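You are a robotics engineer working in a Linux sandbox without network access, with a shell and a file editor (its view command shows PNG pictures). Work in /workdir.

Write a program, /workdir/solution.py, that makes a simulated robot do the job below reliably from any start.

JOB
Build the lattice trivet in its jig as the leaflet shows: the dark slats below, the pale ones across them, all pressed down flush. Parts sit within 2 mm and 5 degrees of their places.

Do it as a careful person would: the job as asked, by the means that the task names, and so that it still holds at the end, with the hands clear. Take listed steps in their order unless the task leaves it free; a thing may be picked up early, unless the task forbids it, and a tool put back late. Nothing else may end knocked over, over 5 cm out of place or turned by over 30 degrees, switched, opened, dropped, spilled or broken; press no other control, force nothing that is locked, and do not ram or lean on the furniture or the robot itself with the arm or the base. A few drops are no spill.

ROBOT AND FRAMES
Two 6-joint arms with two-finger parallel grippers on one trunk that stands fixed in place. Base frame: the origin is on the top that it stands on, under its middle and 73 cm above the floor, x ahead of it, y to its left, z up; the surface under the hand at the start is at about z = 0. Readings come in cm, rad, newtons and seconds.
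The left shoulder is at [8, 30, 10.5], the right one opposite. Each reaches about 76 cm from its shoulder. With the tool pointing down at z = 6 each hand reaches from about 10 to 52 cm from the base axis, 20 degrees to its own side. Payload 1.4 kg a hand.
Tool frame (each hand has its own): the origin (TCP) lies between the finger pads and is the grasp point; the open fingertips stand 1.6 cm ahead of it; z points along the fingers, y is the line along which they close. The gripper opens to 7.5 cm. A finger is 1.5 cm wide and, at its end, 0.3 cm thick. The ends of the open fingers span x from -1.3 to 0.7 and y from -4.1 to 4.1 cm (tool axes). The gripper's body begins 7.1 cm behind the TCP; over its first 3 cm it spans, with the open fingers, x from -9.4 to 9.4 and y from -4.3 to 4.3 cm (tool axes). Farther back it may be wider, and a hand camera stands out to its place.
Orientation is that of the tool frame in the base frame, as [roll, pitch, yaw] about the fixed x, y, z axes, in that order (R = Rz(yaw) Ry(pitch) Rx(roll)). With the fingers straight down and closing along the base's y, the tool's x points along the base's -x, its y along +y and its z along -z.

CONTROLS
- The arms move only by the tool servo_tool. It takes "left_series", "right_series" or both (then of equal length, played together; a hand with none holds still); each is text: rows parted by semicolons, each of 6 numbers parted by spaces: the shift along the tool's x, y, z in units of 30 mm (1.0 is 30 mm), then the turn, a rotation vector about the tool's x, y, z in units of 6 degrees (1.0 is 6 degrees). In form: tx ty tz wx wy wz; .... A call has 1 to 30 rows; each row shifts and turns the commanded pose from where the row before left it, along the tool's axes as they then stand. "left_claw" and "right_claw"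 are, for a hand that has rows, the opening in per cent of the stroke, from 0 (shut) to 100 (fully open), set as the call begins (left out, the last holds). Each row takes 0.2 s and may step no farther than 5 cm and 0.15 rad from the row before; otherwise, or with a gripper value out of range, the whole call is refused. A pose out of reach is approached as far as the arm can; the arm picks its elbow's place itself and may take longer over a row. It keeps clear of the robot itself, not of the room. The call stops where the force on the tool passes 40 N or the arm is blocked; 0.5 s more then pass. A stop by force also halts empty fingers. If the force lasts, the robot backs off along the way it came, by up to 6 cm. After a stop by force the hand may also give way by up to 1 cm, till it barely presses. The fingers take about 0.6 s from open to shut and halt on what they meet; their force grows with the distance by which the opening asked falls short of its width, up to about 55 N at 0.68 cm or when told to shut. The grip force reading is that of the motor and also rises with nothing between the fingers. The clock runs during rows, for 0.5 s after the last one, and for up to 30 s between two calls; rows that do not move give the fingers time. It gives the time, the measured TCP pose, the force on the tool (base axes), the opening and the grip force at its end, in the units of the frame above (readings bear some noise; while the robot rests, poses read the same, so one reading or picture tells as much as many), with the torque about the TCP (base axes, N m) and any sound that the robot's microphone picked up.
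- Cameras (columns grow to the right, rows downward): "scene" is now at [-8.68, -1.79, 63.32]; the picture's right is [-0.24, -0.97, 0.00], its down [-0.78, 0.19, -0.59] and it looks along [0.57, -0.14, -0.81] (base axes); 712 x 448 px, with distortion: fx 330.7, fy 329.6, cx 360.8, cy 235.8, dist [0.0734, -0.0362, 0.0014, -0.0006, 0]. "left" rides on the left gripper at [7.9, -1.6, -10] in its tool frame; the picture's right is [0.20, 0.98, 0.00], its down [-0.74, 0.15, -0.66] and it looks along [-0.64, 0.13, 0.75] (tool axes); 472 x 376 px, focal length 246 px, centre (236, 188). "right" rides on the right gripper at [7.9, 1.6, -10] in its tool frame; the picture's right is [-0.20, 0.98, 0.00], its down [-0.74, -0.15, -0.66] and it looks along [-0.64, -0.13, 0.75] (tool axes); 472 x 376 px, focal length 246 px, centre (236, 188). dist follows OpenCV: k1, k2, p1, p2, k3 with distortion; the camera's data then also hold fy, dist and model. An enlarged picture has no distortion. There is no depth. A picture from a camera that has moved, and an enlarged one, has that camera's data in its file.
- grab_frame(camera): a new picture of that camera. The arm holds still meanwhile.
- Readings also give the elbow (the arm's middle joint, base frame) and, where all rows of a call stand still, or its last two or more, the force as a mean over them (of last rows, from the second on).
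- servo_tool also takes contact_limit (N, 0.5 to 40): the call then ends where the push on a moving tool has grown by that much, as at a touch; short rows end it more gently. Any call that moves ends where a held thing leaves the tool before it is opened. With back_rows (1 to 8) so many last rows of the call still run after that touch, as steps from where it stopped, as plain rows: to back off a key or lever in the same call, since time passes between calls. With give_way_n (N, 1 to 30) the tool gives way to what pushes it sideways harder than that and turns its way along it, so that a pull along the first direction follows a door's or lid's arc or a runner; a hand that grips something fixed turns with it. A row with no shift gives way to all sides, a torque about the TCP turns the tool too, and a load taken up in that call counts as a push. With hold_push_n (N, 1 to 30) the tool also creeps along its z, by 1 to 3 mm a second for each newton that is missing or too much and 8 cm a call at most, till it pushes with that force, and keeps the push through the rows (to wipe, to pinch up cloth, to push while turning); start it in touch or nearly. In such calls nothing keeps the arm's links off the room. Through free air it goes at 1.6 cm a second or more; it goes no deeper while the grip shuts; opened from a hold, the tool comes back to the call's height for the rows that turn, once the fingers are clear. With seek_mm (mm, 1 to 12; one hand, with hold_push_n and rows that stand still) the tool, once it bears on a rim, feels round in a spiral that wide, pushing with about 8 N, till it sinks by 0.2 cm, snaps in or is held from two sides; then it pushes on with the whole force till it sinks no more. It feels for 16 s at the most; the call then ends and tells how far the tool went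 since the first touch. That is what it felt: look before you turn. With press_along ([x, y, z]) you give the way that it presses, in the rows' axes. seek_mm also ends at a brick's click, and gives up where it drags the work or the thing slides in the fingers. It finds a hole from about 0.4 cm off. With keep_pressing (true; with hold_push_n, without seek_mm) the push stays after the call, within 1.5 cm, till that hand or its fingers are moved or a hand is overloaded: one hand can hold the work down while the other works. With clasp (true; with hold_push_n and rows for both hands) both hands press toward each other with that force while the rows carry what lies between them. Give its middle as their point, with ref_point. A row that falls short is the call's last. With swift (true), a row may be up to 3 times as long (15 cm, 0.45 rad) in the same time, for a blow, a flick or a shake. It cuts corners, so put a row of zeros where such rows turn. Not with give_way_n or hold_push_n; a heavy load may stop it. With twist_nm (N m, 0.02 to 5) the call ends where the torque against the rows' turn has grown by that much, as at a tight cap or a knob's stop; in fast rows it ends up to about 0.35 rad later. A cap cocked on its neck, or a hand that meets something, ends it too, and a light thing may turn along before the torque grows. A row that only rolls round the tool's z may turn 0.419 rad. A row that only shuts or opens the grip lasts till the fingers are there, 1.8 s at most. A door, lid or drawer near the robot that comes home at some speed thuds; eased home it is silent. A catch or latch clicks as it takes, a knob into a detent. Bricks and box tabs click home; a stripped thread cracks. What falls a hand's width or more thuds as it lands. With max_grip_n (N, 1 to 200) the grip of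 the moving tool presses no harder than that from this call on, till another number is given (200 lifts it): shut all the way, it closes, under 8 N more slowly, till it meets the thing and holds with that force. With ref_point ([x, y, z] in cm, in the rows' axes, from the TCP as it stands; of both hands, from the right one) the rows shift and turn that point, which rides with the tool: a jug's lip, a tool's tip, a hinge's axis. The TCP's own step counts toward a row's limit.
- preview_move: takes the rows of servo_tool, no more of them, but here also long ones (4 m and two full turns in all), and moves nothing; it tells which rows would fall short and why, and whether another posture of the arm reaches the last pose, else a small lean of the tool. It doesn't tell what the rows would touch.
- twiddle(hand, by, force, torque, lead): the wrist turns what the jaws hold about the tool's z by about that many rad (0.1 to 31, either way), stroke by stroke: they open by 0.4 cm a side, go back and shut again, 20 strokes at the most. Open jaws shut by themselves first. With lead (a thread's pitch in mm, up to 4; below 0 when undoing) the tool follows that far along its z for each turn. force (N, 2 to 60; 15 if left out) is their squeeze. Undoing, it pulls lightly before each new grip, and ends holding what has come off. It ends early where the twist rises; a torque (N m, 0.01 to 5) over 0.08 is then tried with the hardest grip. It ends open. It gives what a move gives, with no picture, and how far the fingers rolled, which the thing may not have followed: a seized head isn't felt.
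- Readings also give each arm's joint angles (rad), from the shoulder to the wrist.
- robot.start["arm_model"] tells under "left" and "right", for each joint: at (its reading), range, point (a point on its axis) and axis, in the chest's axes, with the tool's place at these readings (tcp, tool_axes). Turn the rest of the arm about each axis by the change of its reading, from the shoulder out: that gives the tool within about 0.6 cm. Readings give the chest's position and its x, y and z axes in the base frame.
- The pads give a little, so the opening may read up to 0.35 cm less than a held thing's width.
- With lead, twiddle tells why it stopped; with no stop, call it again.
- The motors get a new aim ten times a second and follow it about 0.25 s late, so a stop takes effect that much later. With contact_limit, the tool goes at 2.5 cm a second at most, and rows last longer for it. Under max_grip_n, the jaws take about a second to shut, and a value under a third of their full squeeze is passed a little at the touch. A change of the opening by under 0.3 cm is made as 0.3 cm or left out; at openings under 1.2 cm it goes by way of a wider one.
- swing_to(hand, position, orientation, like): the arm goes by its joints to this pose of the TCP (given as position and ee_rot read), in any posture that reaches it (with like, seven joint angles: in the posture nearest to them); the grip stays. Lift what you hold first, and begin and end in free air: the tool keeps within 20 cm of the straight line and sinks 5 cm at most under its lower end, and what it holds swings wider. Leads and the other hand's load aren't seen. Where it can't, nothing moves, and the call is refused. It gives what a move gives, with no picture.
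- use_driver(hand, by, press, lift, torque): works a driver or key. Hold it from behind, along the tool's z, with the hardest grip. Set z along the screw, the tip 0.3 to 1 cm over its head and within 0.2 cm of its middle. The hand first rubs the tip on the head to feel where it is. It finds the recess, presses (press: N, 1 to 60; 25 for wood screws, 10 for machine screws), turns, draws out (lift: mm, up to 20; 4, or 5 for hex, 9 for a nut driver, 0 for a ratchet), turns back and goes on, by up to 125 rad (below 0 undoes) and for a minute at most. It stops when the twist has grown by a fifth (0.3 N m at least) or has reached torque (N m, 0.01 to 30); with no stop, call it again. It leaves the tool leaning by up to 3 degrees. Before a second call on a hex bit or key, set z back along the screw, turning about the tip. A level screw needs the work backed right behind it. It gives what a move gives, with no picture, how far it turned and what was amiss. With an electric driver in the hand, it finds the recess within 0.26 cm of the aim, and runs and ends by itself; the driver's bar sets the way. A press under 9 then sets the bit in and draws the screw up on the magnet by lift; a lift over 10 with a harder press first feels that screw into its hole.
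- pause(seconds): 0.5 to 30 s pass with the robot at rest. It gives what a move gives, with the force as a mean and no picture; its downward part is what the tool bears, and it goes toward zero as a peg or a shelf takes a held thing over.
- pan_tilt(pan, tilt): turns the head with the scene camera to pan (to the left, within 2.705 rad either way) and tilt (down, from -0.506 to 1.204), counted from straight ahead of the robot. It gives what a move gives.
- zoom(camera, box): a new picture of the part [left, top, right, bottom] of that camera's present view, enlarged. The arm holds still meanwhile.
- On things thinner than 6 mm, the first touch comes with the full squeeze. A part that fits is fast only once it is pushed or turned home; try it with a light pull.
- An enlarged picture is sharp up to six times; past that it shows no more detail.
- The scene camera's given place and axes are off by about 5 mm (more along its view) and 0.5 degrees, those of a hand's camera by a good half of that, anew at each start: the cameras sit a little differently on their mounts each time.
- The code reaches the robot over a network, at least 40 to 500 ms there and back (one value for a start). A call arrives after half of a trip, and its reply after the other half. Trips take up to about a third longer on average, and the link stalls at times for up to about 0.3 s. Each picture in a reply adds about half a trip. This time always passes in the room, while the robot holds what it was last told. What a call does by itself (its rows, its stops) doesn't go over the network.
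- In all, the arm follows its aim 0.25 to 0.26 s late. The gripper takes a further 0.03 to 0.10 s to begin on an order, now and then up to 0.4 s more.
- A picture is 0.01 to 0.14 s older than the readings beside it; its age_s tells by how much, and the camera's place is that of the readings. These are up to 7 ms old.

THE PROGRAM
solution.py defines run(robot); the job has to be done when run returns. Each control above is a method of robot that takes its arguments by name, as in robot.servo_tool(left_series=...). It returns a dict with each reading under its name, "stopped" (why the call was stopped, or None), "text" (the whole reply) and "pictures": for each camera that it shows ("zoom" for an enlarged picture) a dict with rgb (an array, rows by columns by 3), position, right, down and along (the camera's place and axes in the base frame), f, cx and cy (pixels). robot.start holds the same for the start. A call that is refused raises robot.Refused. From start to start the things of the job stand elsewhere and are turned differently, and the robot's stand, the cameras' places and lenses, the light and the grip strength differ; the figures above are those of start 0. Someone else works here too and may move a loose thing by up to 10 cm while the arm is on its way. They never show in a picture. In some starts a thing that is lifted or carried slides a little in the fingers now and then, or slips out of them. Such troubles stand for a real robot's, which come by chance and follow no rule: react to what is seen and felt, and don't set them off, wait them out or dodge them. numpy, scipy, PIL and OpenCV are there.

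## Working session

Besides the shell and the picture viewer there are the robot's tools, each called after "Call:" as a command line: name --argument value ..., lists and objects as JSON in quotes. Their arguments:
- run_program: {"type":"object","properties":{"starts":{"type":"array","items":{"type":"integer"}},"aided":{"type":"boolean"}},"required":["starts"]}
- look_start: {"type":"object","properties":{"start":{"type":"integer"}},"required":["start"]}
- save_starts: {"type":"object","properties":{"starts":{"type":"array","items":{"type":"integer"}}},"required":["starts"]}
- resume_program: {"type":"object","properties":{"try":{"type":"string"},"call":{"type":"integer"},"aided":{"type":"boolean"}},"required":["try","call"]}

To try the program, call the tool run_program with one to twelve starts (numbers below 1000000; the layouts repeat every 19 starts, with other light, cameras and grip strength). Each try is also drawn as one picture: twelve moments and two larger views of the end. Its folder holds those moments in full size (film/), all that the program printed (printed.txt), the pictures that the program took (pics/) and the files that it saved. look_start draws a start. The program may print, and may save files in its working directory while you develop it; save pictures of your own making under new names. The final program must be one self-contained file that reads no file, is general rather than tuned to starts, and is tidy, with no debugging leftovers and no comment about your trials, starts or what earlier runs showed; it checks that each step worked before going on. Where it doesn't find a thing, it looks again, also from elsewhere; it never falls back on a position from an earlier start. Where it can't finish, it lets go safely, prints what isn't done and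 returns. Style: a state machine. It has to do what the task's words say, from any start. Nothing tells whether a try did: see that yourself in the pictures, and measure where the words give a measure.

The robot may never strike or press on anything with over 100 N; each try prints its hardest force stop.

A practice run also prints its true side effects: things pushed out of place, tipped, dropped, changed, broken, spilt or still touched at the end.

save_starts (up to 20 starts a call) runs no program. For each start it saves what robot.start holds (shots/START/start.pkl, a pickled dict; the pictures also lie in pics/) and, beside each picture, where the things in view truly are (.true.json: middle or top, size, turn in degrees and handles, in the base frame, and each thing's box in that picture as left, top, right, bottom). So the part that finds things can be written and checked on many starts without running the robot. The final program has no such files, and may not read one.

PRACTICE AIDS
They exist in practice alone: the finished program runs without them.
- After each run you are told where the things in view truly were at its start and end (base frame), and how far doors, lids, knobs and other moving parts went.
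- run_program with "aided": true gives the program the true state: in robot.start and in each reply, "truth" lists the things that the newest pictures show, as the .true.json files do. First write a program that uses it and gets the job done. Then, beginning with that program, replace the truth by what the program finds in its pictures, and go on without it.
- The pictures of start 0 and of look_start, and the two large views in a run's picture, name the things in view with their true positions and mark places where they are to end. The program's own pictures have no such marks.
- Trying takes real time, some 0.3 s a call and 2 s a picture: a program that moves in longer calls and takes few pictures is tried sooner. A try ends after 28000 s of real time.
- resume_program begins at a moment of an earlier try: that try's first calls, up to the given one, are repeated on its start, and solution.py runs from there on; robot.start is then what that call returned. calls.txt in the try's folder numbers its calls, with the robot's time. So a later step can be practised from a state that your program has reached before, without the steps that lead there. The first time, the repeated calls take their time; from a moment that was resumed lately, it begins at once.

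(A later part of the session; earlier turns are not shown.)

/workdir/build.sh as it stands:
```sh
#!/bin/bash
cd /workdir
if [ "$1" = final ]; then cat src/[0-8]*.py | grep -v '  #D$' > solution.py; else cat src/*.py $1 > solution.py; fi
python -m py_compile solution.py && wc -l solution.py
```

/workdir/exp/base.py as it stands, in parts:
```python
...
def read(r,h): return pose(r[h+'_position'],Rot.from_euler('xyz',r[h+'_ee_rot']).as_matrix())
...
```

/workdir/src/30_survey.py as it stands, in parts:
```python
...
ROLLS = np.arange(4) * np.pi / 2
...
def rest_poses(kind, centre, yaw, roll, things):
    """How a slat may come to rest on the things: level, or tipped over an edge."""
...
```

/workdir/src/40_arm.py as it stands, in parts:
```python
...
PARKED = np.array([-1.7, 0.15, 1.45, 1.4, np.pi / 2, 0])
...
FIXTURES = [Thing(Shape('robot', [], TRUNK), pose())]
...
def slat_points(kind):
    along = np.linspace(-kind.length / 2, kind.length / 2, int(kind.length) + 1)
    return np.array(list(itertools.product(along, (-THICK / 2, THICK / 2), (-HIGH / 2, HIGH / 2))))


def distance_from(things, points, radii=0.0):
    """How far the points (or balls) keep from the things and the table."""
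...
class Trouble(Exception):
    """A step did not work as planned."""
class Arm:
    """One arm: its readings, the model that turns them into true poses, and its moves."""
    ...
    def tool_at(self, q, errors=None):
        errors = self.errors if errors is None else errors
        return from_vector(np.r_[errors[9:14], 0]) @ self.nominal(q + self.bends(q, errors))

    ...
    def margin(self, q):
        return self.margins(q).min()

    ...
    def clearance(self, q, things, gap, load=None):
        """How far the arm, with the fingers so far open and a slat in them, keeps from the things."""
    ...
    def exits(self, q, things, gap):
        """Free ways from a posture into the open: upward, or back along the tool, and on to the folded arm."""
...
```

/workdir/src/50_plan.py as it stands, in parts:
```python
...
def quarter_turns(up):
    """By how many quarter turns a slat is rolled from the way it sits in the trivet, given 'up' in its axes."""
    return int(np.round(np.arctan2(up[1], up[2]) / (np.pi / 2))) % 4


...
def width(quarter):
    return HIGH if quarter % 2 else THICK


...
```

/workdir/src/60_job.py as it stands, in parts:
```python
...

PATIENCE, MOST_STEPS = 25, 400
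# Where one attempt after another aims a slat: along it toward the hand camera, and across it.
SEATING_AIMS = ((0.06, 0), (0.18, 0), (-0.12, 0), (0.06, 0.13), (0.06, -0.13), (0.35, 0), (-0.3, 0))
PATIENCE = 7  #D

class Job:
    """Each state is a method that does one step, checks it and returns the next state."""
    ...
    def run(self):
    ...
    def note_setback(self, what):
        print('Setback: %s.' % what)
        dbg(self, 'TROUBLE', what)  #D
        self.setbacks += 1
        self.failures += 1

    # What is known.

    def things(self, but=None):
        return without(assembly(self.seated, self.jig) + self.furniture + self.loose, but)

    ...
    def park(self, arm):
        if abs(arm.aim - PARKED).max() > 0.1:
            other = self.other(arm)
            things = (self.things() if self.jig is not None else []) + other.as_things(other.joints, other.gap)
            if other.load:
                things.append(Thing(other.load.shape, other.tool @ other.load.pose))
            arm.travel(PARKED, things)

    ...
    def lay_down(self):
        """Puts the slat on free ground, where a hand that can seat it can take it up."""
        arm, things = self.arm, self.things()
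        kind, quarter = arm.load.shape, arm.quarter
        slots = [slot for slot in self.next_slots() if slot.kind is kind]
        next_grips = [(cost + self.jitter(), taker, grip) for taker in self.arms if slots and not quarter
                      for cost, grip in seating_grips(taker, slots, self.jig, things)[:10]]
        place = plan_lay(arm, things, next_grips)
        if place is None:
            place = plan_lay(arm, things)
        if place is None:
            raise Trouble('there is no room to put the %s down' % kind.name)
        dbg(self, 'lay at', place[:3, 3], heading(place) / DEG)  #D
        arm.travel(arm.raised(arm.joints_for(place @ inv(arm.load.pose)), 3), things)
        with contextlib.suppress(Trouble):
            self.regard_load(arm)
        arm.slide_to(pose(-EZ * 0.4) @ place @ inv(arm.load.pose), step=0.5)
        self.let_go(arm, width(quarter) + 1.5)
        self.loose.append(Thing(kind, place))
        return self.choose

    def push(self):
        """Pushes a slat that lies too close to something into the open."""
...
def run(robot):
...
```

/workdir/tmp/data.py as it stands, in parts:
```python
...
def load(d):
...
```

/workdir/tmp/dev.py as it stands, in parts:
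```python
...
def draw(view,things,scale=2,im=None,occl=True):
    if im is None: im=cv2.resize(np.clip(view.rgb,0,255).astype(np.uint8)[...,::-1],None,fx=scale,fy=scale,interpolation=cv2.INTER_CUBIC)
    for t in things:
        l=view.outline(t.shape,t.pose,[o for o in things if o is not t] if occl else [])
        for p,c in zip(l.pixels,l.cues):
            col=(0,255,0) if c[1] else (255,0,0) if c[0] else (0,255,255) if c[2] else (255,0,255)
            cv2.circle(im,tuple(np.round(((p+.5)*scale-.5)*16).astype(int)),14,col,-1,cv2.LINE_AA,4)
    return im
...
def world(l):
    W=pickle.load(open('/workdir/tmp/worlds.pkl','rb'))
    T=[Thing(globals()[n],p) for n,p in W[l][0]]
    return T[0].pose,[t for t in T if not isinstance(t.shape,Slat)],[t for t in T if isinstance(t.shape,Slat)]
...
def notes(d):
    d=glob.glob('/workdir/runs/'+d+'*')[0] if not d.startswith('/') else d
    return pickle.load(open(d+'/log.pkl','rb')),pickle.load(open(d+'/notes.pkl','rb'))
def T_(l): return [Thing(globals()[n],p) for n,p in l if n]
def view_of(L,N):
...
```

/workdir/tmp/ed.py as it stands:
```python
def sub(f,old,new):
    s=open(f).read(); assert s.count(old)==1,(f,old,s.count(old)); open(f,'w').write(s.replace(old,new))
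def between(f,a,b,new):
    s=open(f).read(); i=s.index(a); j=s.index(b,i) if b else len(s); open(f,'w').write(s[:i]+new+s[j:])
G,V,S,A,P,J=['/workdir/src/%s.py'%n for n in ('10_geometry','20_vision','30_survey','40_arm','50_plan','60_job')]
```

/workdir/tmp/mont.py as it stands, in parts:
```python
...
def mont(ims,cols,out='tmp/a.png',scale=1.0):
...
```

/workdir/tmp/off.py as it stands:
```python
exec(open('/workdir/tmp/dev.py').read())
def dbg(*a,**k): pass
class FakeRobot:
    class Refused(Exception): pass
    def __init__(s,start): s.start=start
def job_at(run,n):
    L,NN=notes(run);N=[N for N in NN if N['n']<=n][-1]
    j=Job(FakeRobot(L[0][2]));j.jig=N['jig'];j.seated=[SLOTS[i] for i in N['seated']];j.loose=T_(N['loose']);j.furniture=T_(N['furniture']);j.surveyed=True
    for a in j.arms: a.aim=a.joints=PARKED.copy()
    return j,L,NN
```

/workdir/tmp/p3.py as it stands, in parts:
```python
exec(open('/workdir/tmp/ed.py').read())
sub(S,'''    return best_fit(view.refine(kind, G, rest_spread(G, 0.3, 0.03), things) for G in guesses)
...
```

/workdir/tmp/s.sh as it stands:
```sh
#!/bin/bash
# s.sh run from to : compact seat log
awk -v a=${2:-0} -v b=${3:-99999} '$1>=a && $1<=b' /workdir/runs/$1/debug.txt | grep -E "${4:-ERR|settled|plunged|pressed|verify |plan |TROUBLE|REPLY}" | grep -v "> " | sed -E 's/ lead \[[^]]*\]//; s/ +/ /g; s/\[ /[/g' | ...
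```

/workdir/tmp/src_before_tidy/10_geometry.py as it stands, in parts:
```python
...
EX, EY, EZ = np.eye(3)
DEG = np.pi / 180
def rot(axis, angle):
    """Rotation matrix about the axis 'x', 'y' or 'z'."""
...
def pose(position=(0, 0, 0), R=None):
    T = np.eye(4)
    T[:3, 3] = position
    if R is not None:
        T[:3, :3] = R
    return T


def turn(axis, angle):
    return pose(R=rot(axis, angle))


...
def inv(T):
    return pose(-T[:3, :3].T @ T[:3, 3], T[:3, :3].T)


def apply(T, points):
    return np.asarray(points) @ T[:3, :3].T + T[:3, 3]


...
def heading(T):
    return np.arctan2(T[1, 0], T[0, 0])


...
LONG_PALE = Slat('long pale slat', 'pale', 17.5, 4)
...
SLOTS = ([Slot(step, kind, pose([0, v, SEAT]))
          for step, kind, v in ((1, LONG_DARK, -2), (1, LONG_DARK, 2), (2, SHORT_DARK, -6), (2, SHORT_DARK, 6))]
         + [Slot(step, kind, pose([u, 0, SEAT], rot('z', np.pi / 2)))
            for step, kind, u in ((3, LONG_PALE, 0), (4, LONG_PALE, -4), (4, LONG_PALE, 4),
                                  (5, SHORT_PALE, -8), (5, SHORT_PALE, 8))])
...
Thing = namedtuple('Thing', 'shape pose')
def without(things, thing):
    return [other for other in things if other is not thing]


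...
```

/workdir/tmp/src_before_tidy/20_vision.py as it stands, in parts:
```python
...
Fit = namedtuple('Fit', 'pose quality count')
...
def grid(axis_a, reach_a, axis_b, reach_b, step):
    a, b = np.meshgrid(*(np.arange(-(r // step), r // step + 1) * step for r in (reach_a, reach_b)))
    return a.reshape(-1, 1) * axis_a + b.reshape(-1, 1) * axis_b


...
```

View /workdir/tmp/a.png

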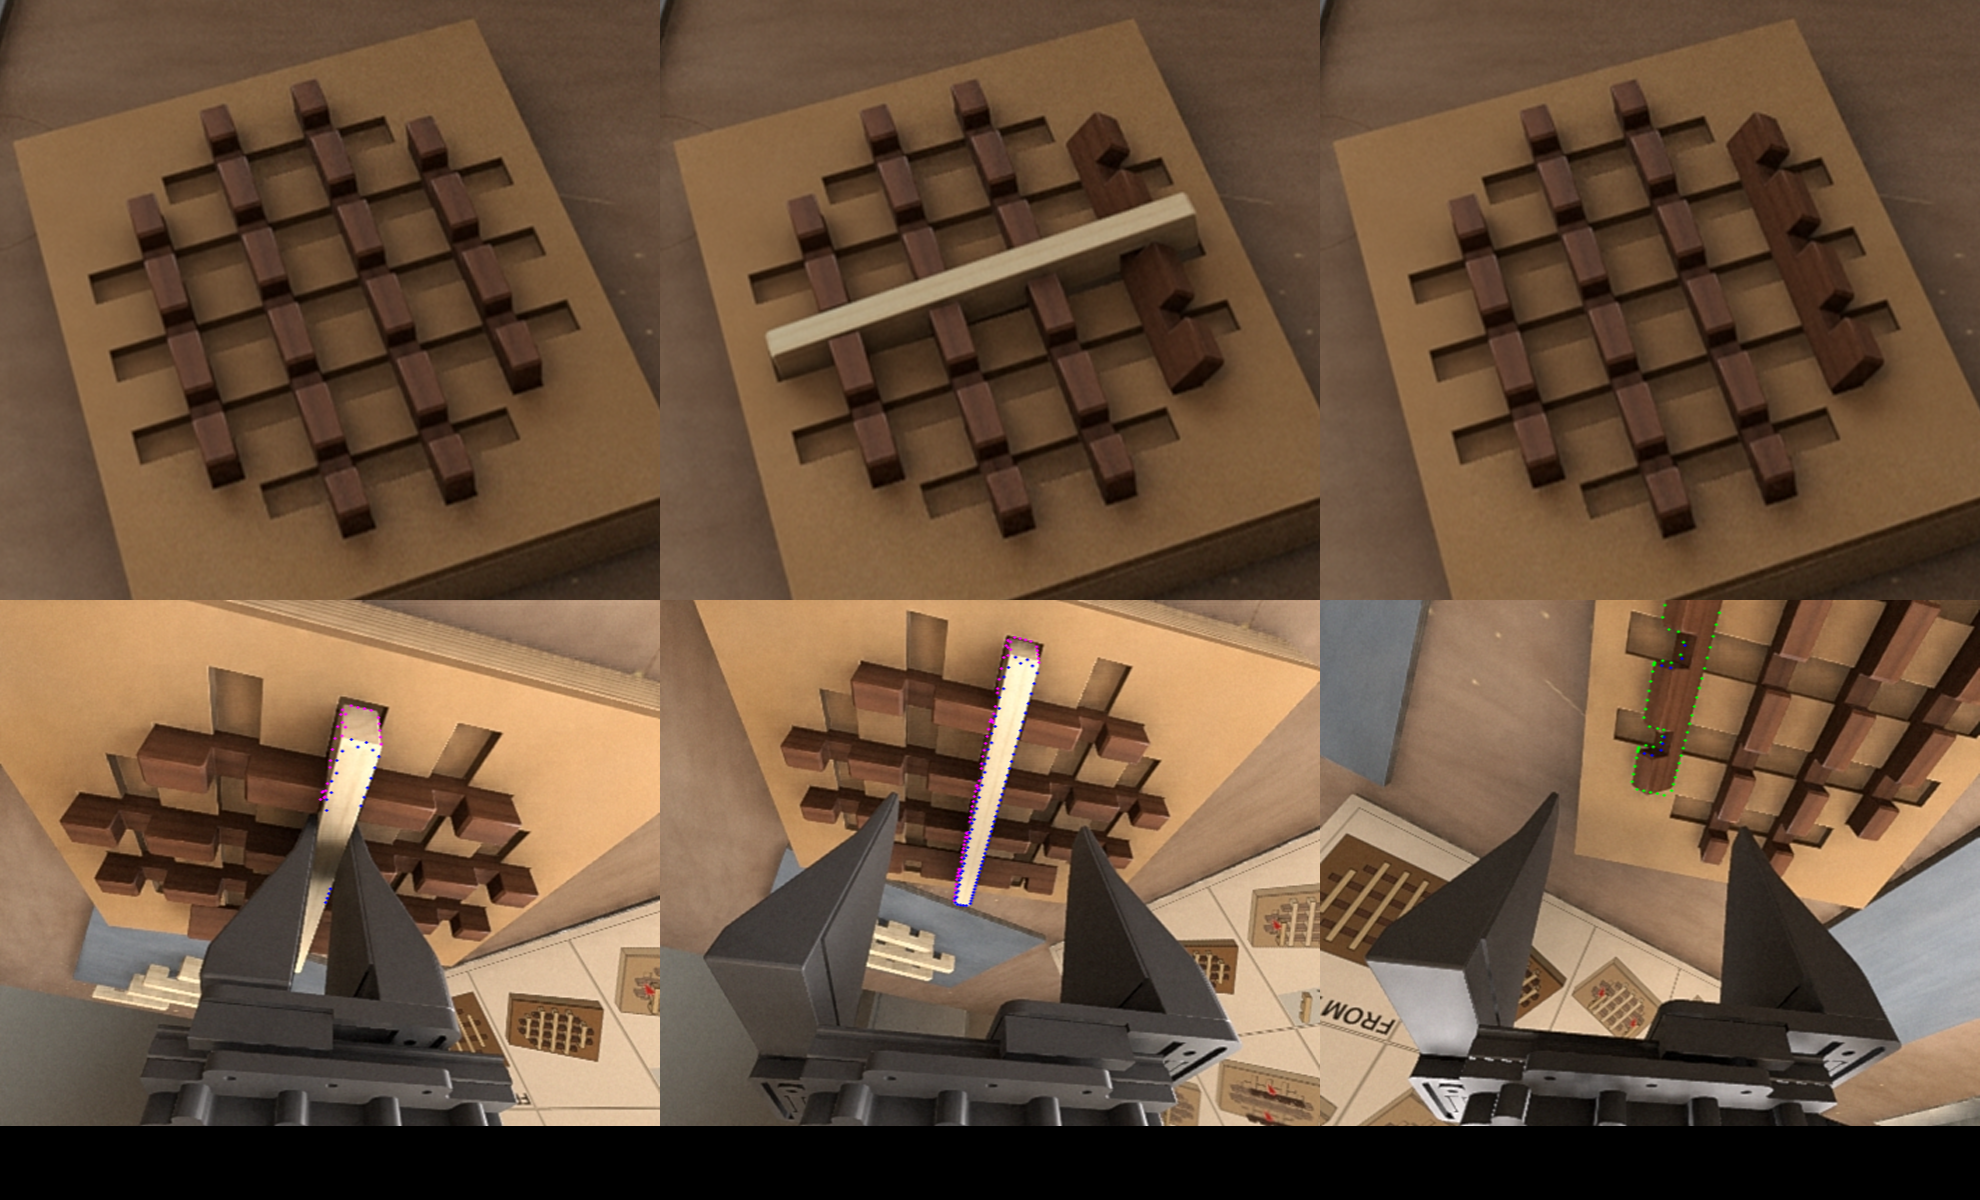

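```bash
cd /workdir; python - <<'E'
exec(open('tmp/ed.py').read())
sub(J,"""        self.loose.append(Thing(kind, place))
        return self.choose
""","""        self.loose.append(Thing(kind, place))
        self.note_detour()
        return self.choose if self.failures < 3 else self.survey
""")
sub(J,"""        self.setbacks += 1
        return self.survey

    def recover""","""        self.note_detour()
        return self.survey

    def recover""")
sub(J,"""        dbg(self, 'TROUBLE', what)  #D
        self.setbacks += 1
        self.failures += 1
""","""        dbg(self, 'TROUBLE', what)  #D
        self.note_detour()

    def note_detour(self):
        self.setbacks += 1
        self.failures += 1
""")
sub(J,"PATIENCE, MOST_STEPS = 25, 400","PATIENCE, MOST_STEPS = 32, 400")
sub(J,"PATIENCE = 7  #D","PATIENCE = 12  #D")
E
cat > tmp/mc.py <<'E'
import os
os.environ['OMP_NUM_THREADS']=os.environ['OPENBLAS_NUM_THREADS']='1'
exec(open('/workdir/tmp/off.py').read())
import io
from multiprocessing import Pool
cv2.setNumThreads(1)
START=pickle.load(open(glob.glob('/workdir/runs/022_start60')[0]+'/log.pkl','rb'))[0][2]
TRACE=[]
def dbg(job,*a,**k):
    if a[0] in('>','TROUBLE'): TRACE.append(a[1] if a[0]=='>' else '!'+str(a[1]))
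class DV:
    def search(s,*a,**k): return []
    def across_view(s,*a): return None
    def refine(s,shape,T,*a,**k): return Fit(T,1,100)
def fit_held(v,slat,tool): return Fit(slat.pose,1,100)
def fit_lying(v,slat,things): return Fit(slat.pose,1,100)
def fit_jig(v,guess,*a,**k): return Fit(guess,1,100)
def best_of_aliases(v,fit,*a): return fit
def fit_slot(v,slot,jig,o): return Fit(jig@slot.pose,1,100)
def send(s,path,gap=None):
    s.aim=s.joints=path[-1]
    if gap is not None: s.gap=gap
Arm.send=send;Arm.look=lambda s:DV();Arm.press=lambda s,f:None
class SJ(Job):
    def unfold(s): return s.survey
    def survey(s):
        for a in s.arms: s.park(a)
        s.surveyed=True;return s.choose
    def grasp(s,arm,slat):
        w=width(quarter_turns(-(inv(arm.tool)@slat.pose)[2,:3]))
        arm.set_gap=lambda g:setattr(arm,'gap',w-.1);Job.grasp(s,arm,slat);del arm.set_gap
        arm.load=Thing(arm.load.shape,arm.load.pose@pose([s.rng.normal()*.15,0,0]))
    def verify(s):
        r=Job.verify(s)
        return None if len(s.seated)>=s.until else r
    def give_up(s): pass
    def search(s): raise Trouble('lost')
class FR(FakeRobot):
    def pause(s,seconds): return None
def make(l,seed):
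    rng=np.random.default_rng(seed);jig,furn,slats=world(l)
    G=pose([*rng.normal(size=2)*.5,0],rot('z',rng.normal()*.5*DEG))
    n=lambda T,s=.05:pose([*rng.normal(size=2)*s,0])@G@T
    j=SJ(FR(START));j.rng=rng;j.jig=G@jig;j.furniture=[Thing(t.shape,n(t.pose)) for t in furn];j.loose=[Thing(t.shape,n(t.pose)) for t in slats]
    for a in j.arms:
        a.aim=a.joints=PARKED.copy();a.take=lambda r:None
        a.errors=rng.normal(size=20)*np.r_[[.02]*6,[.006]*3,.5,.5,.1,.002,.002,[0]*6]
    j.until=9
    return j,rng
def go(j):
    TRACE.clear();t=time.process_time()
    with contextlib.redirect_stdout(io.StringIO()): j.run()
    short={'choose':'','deliver':'','survey':'','unfold':'','verify':'','recover':''}
    return len(j.seated)>=j.until,time.process_time()-t,' '.join(x for x in (short.get(s,s) for s in TRACE) if x)
def whole(a):
    j,rng=make(*a);return (a,)+go(j)
def dropped(l,seed):
    j,rng=make(l,seed);k=rng.integers(9)
    for s in SLOTS[:k]:
        j.seated.append(s);c=[t for t in j.loose if t.shape is s.kind];j.loose=without(j.loose,c[rng.integers(len(c))])
    c=[t for t in j.loose if t.shape is SLOTS[k].kind];s=c[rng.integers(len(c))];j.loose=without(j.loose,s)
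    while True:
        u=rng.random();p=s.pose[:3,3]*(1-u)+u*j.jig[:3,3]+np.r_[rng.normal(size=2)*4,0]
        roll=rng.choice(ROLLS,p=[.15,.35,.15,.35]);yaw=heading(s.pose)+rng.normal()*.8
        T=rest_poses(s.shape,p,yaw,roll,j.things())[0]
        P=apply(T,slat_points(s.shape))
        if abs(T[2,0])<.45 and distance_from(j.things(),P)>-.15: break
    j.loose.append(Thing(s.shape,T))
    j.until=max(i for i,x in enumerate(SLOTS) if x.kind is s.shape and x.step==SLOTS[k].step)+1 if s.shape is not LONG_PALE else 7
    return j
def drop(a): return (a,)+go(dropped(*a))
def jigmoved(l,seed):
    j,rng=make(l,seed)
    for _ in range(300):
        a=rng.random()*6.28;T=pose(rot('z',a)[:,0]*rng.uniform(4,10))@j.jig@turn('z',rng.normal()*.1)
        P=apply(T,grid(EX,13,EY,10.5,.5)-EZ*3.3)
        if distance_from(j.furniture+j.loose+FIXTURES,P)>.3 and distance_from(j.furniture,P+EZ*3.3)>.3: j.jig=T;break
    return j
def jm(a): return (a,)+go(jigmoved(*a))
if __name__=='__main__':
    f=globals()[sys.argv[1]];A=[(l,s*100+l) for s in range(int(sys.argv[2]),int(sys.argv[3])) for l in range(19)];R=[]
    for r in Pool(2).imap_unordered(f,A):
        R.append(r)
        if not r[1] or '!' in r[3]: print(r[0],r[1],'%.0fs'%r[2],r[3][-330:],flush=True)
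    print(sum(r[1] for r in R),'of',len(R),'cpu %.0f'%np.mean([r[2] for r in R]),{k:sum(r[3].count(k) for r in R) for k in('pick','lay_down','hand_over','push')})
E
time timeout 560 python tmp/mc.py whole 0 2
```

```text
38 of 38 cpu 10 {'pick': 359, 'lay_down': 17, 'hand_over': 22, 'push': 4}
real	3m6.945s
user	6m8.528s
sys	0m0.587s
```

```bash
cd /workdir; (timeout 1700 python tmp/mc.py whole 2 6 > tmp/mc_whole.txt; timeout 1500 python tmp/mc.py drop 0 8 > tmp/mc_drop.txt; timeout 1200 python tmp/mc.py jm 0 3 > tmp/mc_jm.txt) 2>&1; cat tmp/mc_whole.txt
```

```text
Still running in the background as job /tmp/bash_jobs.1000/2247d109d849 (pid 6128).
```

```bash
cd /workdir; cut -c1-260 tmp/mc_whole.txt; echo; cut -c1-260 tmp/mc_drop.txt; echo; cut -c1-260 tmp/mc_jm.txt
```

```text
76 of 76 cpu 9 {'pick': 724, 'lay_down': 40, 'hand_over': 44, 'push': 8}

152 of 152 cpu 4 {'pick': 302, 'lay_down': 39, 'hand_over': 128, 'push': 4}

57 of 57 cpu 10 {'pick': 545, 'lay_down': 32, 'hand_over': 33, 'push': 6}
```

```bash
cd /workdir; (nohup timeout 3000 python tmp/mc.py drop 8 40 > tmp/mc_drop2.txt 2>&1 &); bash tmp/s.sh 022_start72 246 300; bash tmp/s.sh 022_start57 82 135; python - <<'E'
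exec(open('/workdir/tmp/off.py').read())
ims=[]
for run,ns,name in (('022_start72',(252,259,264),'long maple'),('022_start57',(89,95,100),'long walnut')):
    L,NN=notes(run)
    for n in ns:
        for t in L[n][2].get('truth',[]):
            if (name in t['name'] and t['centre'][2]>3) or 'jig' in t['name']: print(n,t['name'],t['centre'],t['yaw'],t['tilt'],t['foot_top_z'])
        N=[N for N in NN if N['n']==n][-1];v=view_of(L,N);ims.append(draw(v,T_(N['things'])[-1:],1.35))
mont(ims,3)
E
```

```text
249 ERR [-0.42 -0.1 3.87 -0.42 -0.23 3.58] F [3.1 2.5 0.3]
252 ERR [-0.03 0.02 2.65 -0.03 0.01 2.66] F [2.2 2.3 0.8]
255 settled [-0.02 -0.02 1.48 -0.02 0.04 1.49]
256 plunged [-0.07 -0.08 0.83 -0.07 -0.07 0.87] [0.5 1. -0.1]
257 pressed [-0.19 -0.1 0.01 -0.2 -0.11 -0.15] [1.2 1.8 1.8]
258 pressed [-0.3 -0.06 -0.17 -0.31 -0.08 -0.51] [-2.9 -1.5 7. ]
259 ERR [-0.16 0.02 0.04 -0.16 -0.05 -0.14] F [-2.9 -1.5 7. ]
264 verify 5 q 0.82 [0.41 -0.03 0.2 0.4 -0.11 0.58]
264 TROUBLE the long pale slat does not sit flush
264 plan left long pale slat att 0 cost 2.7 grip [-4.5 0. 1.57] [0.17 0. -0.98] 2.7
278 ERR [-0.1 0.3 4.39 -0.1 0.27 4.33] F [1.2 -0.4 1.4]
281 ERR [-0.12 0.05 2.6 -0.12 0.06 2.66] F [1. -0.5 0.4]
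291 settled [-0.04 -0.03 1.42 -0.04 -0. 1.43]
292 plunged [-0.06 0.03 0.83 -0.06 0.03 0.84] [0.2 -0.1 -0.3]
293 pressed [-0.17 -0.09 0.04 -0.17 -0.06 -0.02] [-0.2 -0.2 1.8]
294 pressed [-0.2 -0.12 -0.11 -0.2 -0.06 -0.12] [-0.2 -1.5 9.7]
295 ERR [-0.11 -0.03 0.11 -0.11 0.02 0.07] F [-0.2 -1.5 9.7]
300 verify 5 q 0.78 [-0. 0.01 -0.02 -0. -0.01 -0.01]
300 plan right short pale slat att 0 cost 1.2 grip [-0.5 0. 1.57] [0.17 0. -0.98] 2.7
87 ERR [-0.29 0.27 4.86 -0.29 0.44 4.92] F [0.6 -0.6 1.2]
89 ERR [-0.19 -0. 0.45 -0.19 0.12 0.34] F [1.9 -0.8 0.4]
91 settled [0.09 0. 0.96 0.09 -0.02 1.04]
92 plunged [0.25 0.06 0.16 0.25 0.05 0.26] [2.7 -0.9 1.9]
93 pressed [0.11 0.04 -0.06 0.11 0.05 -0.07] [-1.2 0.3 2.2]
94 pressed [-0.04 -0.01 -0.41 -0.04 0.07 -0.52] [1.6 -2. 8.1]
95 ERR [0.42 0.02 -0.24 0.42 -0. -0.2 ] F [1.6 -2. 8.1]
100 verify 0 q 0.52 [-0.46 -0.04 0.13 -0.46 0.04 0.15]
100 TROUBLE the long dark slat does not sit flush
100 plan right long dark slat att 0 cost 1.6 grip [-2.49 0. 1.53] [0.05 0. -1. ] 2.7
113 ERR [-0.05 -0.13 4.5 -0.05 -0.18 4.46] F [-0.3 -0.5 0.2]
115 ERR [-0.04 -0.04 0.58 -0.04 -0.09 0.43] F [3.1 1. -0.1]
117 settled [-0.08 0.05 0.82 -0.08 -0.02 0.82]
118 plunged [-0.02 -0.15 0.12 -0.03 -0.08 0.26] [2.6 1.3 -0.3]
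119 pressed [-0.02 -0.12 -0.01 -0.02 -0.04 0.13] [1.4 1.9 4.3]
120 pressed [0.1 -0.06 -0.38 0.1 -0.01 -0.24] [0.9 0.6 8.9]
121 ERR [0.18 -0.05 -0.24 0.18 0.04 -0.1 ] F [0.9 0.6 8.9]
126 verify 0 q 0.61 [-0. -0.04 -0.21 -0.01 0.06 -0.04]
126 plan left short dark slat att 0 cost 1.5 grip [2.5 -0. 1.57] [-0.17 0. -0.98] 2.7
252 trivet jig [37.6, 10.8, 2.0] -5.0 0 [0.0, 3.9]
252 long maple slat [37.5, 10.8, 4.5] 85.0 0 [3.4, 5.6]
252 long maple slat [41.5, 10.4, 7.2] 85.0 0 [6.0, 8.3]
252 long maple slat [33.6, 11.1, 4.5] 85.0 0 [3.4, 5.6]
259 trivet jig [37.6, 10.8, 2.0] -5.0 0 [0.0, 3.9]
259 long maple slat [37.5, 10.8, 4.5] 85.0 0 [3.4, 5.6]
259 long maple slat [41.5, 10.4, 4.5] 85.0 0 [3.4, 5.6]
259 long maple slat [33.6, 11.1, 4.5] 85.0 0 [3.4, 5.6]
264 trivet jig [37.6, 10.8, 2.0] -5.0 0 [0.0, 3.9]
264 long maple slat [37.5, 10.8, 4.5] 85.0 0 [3.4, 5.6]
264 long maple slat [41.5, 10.4, 4.5] 85.0 0 [3.4, 5.6]
264 long maple slat [33.6, 11.1, 4.5] 85.0 0 [3.4, 5.6]
89 trivet jig [42.2, -8.3, 2.0] 83.0 0 [0.0, 3.9]
89 long walnut slat [44.3, -8.5, 5.1] 83.0 0 [3.9, 6.3]
89 long walnut slat [40.2, -8.1, 4.5] 83.0 0 [3.4, 5.6]
95 trivet jig [42.2, -8.3, 2.0] 83.0 0 [0.0, 3.9]
95 long walnut slat [44.2, -8.9, 4.8] 83.0 2 [3.4, 6.1]
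95 long walnut slat [40.2, -8.1, 4.5] 83.0 0 [3.4, 5.6]
100 trivet jig [42.2, -8.3, 2.0] 83.0 0 [0.0, 3.9]
100 long walnut slat [44.1, -8.9, 4.8] 83.0 1 [3.4, 6.1]
100 long walnut slat [40.2, -8.1, 4.5] 83.0 0 [3.4, 5.6]
```

View /workdir/tmp/a.png

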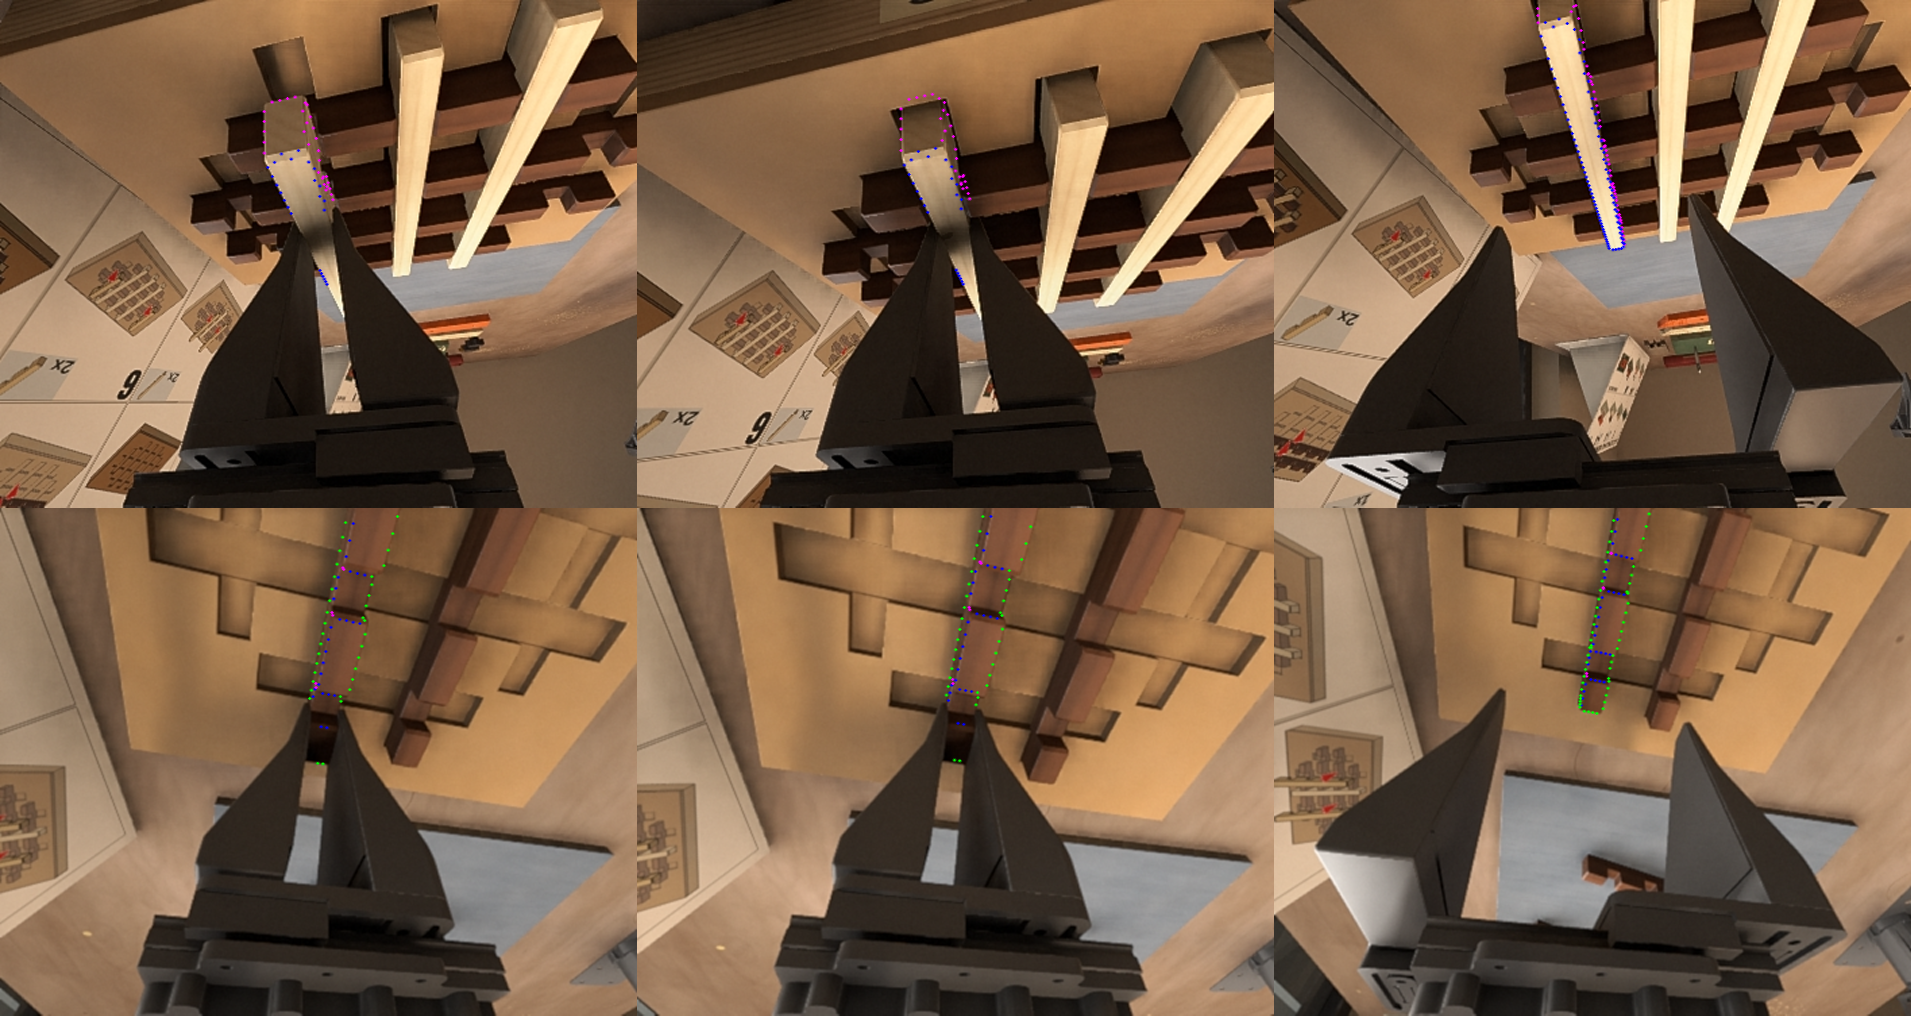

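```bash
cd /workdir; for i in $(seq 56); do pgrep -f mc.py >/dev/null || break; sleep 10; done; cut -c1-260 tmp/mc_drop2.txt
```

```text
(12, 912) True 7s pick hand_over lay_down pick !no free way for the left arm pick seat
(6, 1206) True 13s pick hand_over lay_down pick seat pick !no free way for the left arm !no free way for the left arm pick seat
```

```bash
cd /workdir; for i in $(seq 56); do pgrep -f "python tmp/mc.py" >/dev/null || break; sleep 10; done; cut -c1-260 tmp/mc_drop2.txt
```

```text
(12, 912) True 7s pick hand_over lay_down pick !no free way for the left arm pick seat
(6, 1206) True 13s pick hand_over lay_down pick seat pick !no free way for the left arm !no free way for the left arm pick seat
(11, 2311) True 23s pick hand_over !the short pale slat cannot be handed over lay_down pick seat pick hand_over lay_down pick seat
(0, 3400) True 23s pick hand_over lay_down !no free way for the left arm lay_down pick seat pick seat
(16, 3616) True 3s pick hand_over !the short pale slat cannot be handed over lay_down pick hand_over seat
```

```bash
cd /workdir; for i in $(seq 30); do ps aux | grep -q "[m]c.py drop 8" || break; sleep 10; done; tail -3 tmp/mc_drop2.txt | cut -c1-260; cat > tmp/d3.py <<'E'
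src=open('/workdir/tmp/mc.py').read().split("if __name__")[0];exec(src)
route0=Arm.route
def route(s,goal,things,gap):
    try: return route0(s,goal,things,gap)
    except Trouble:
        print('FAIL',s.name,'aim',s.aim,s.tool_at(s.aim)[:3,3],'m %.2f c %.2f'%(s.margin(s.aim),s.clearance(s.aim,things,gap,s.load)),[len(w) for w in s.exits(s.aim,things,gap)],'\n  goal',goal,s.tool_at(goal)[:3,3],'m %.2f c %.2f'%(s.margin(goal),s.clearance(goal,things,gap,s.load)),[len(w) for w in s.exits(goal,things,gap)],gap,bool(s.load),file=sys.stderr);raise
Arm.route=route
for a in ((12,912),(6,1206),(0,3400)): print(drop(a))
E
python tmp/d3.py
```

```text
(0, 3400) True 23s pick hand_over lay_down !no free way for the left arm lay_down pick seat pick seat
(16, 3616) True 3s pick hand_over !the short pale slat cannot be handed over lay_down pick hand_over seat
608 of 608 cpu 4 {'pick': 1167, 'lay_down': 142, 'hand_over': 543, 'push': 6}
((12, 912), True, 7.403456486, 'pick hand_over lay_down pick !no free way for the left arm pick seat')
((6, 1206), True, 13.435945090999999, 'pick hand_over lay_down pick seat pick !no free way for the left arm !no free way for the left arm pick seat')
((0, 3400), True, 26.939449419000002, 'pick hand_over lay_down !no free way for the left arm lay_down pick seat pick seat')FAIL left aim [ 1.18 -0.09  2.19  0.99  1.56 -1.29] [18.44  9.85  4.73] m 0.17 c 3.00 [1, 3, 4, 6, 8, 12, 3, 4, 6, 8, 10, 14] 
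  goal [ 1.12 -0.09  2.06  1.27  2.13  1.83] [20.58 11.65  8.15] m 0.21 c 1.11 [1, 3, 4, 6, 8, 12, 13] 7.5 False
FAIL left aim [ 1.36  0.3   1.46  1.35  1.56 -0.56] [14.32 -1.81 12.48] m 0.19 c 0.02 [1, 3, 3, 4] 
  goal [-1.7   0.15  1.45  1.4   1.57  0.  ] [ 2.05 60.84 17.55] m 0.14 c 3.00 [1, 3, 4, 6, 8, 12, 3, 5] 7.5 False
FAIL left aim [ 1.35  0.31  1.33  1.47  1.56 -0.57] [14.37 -1.67 15.47] m 0.06 c -0.13 [1, 3, 4, 2] 
  goal [-1.7   0.15  1.45  1.4   1.57  0.  ] [ 2.05 60.84 17.55] m 0.14 c 3.00 [1, 3, 4, 6, 8, 12, 3, 5] 7.5 False
FAIL left aim [ 1.13 -0.09  1.95  0.81  1.48 -1.75] [23.67 -2.12 13.78] m 0.25 c 3.00 [1, 3, 4, 6, 8, 12, 3, 4, 6, 8, 12, 17] 
  goal [0.85 0.02 2.06 1.06 1.62 1.9 ] [21.74  6.47  5.63] m 0.16 c 3.00 [1, 3, 4, 6, 8, 12, 3, 4, 6, 8, 9, 12] 1.0999999999999999 True
```

```bash
cd /workdir; ./build.sh
```

```text
1800 solution.py
```

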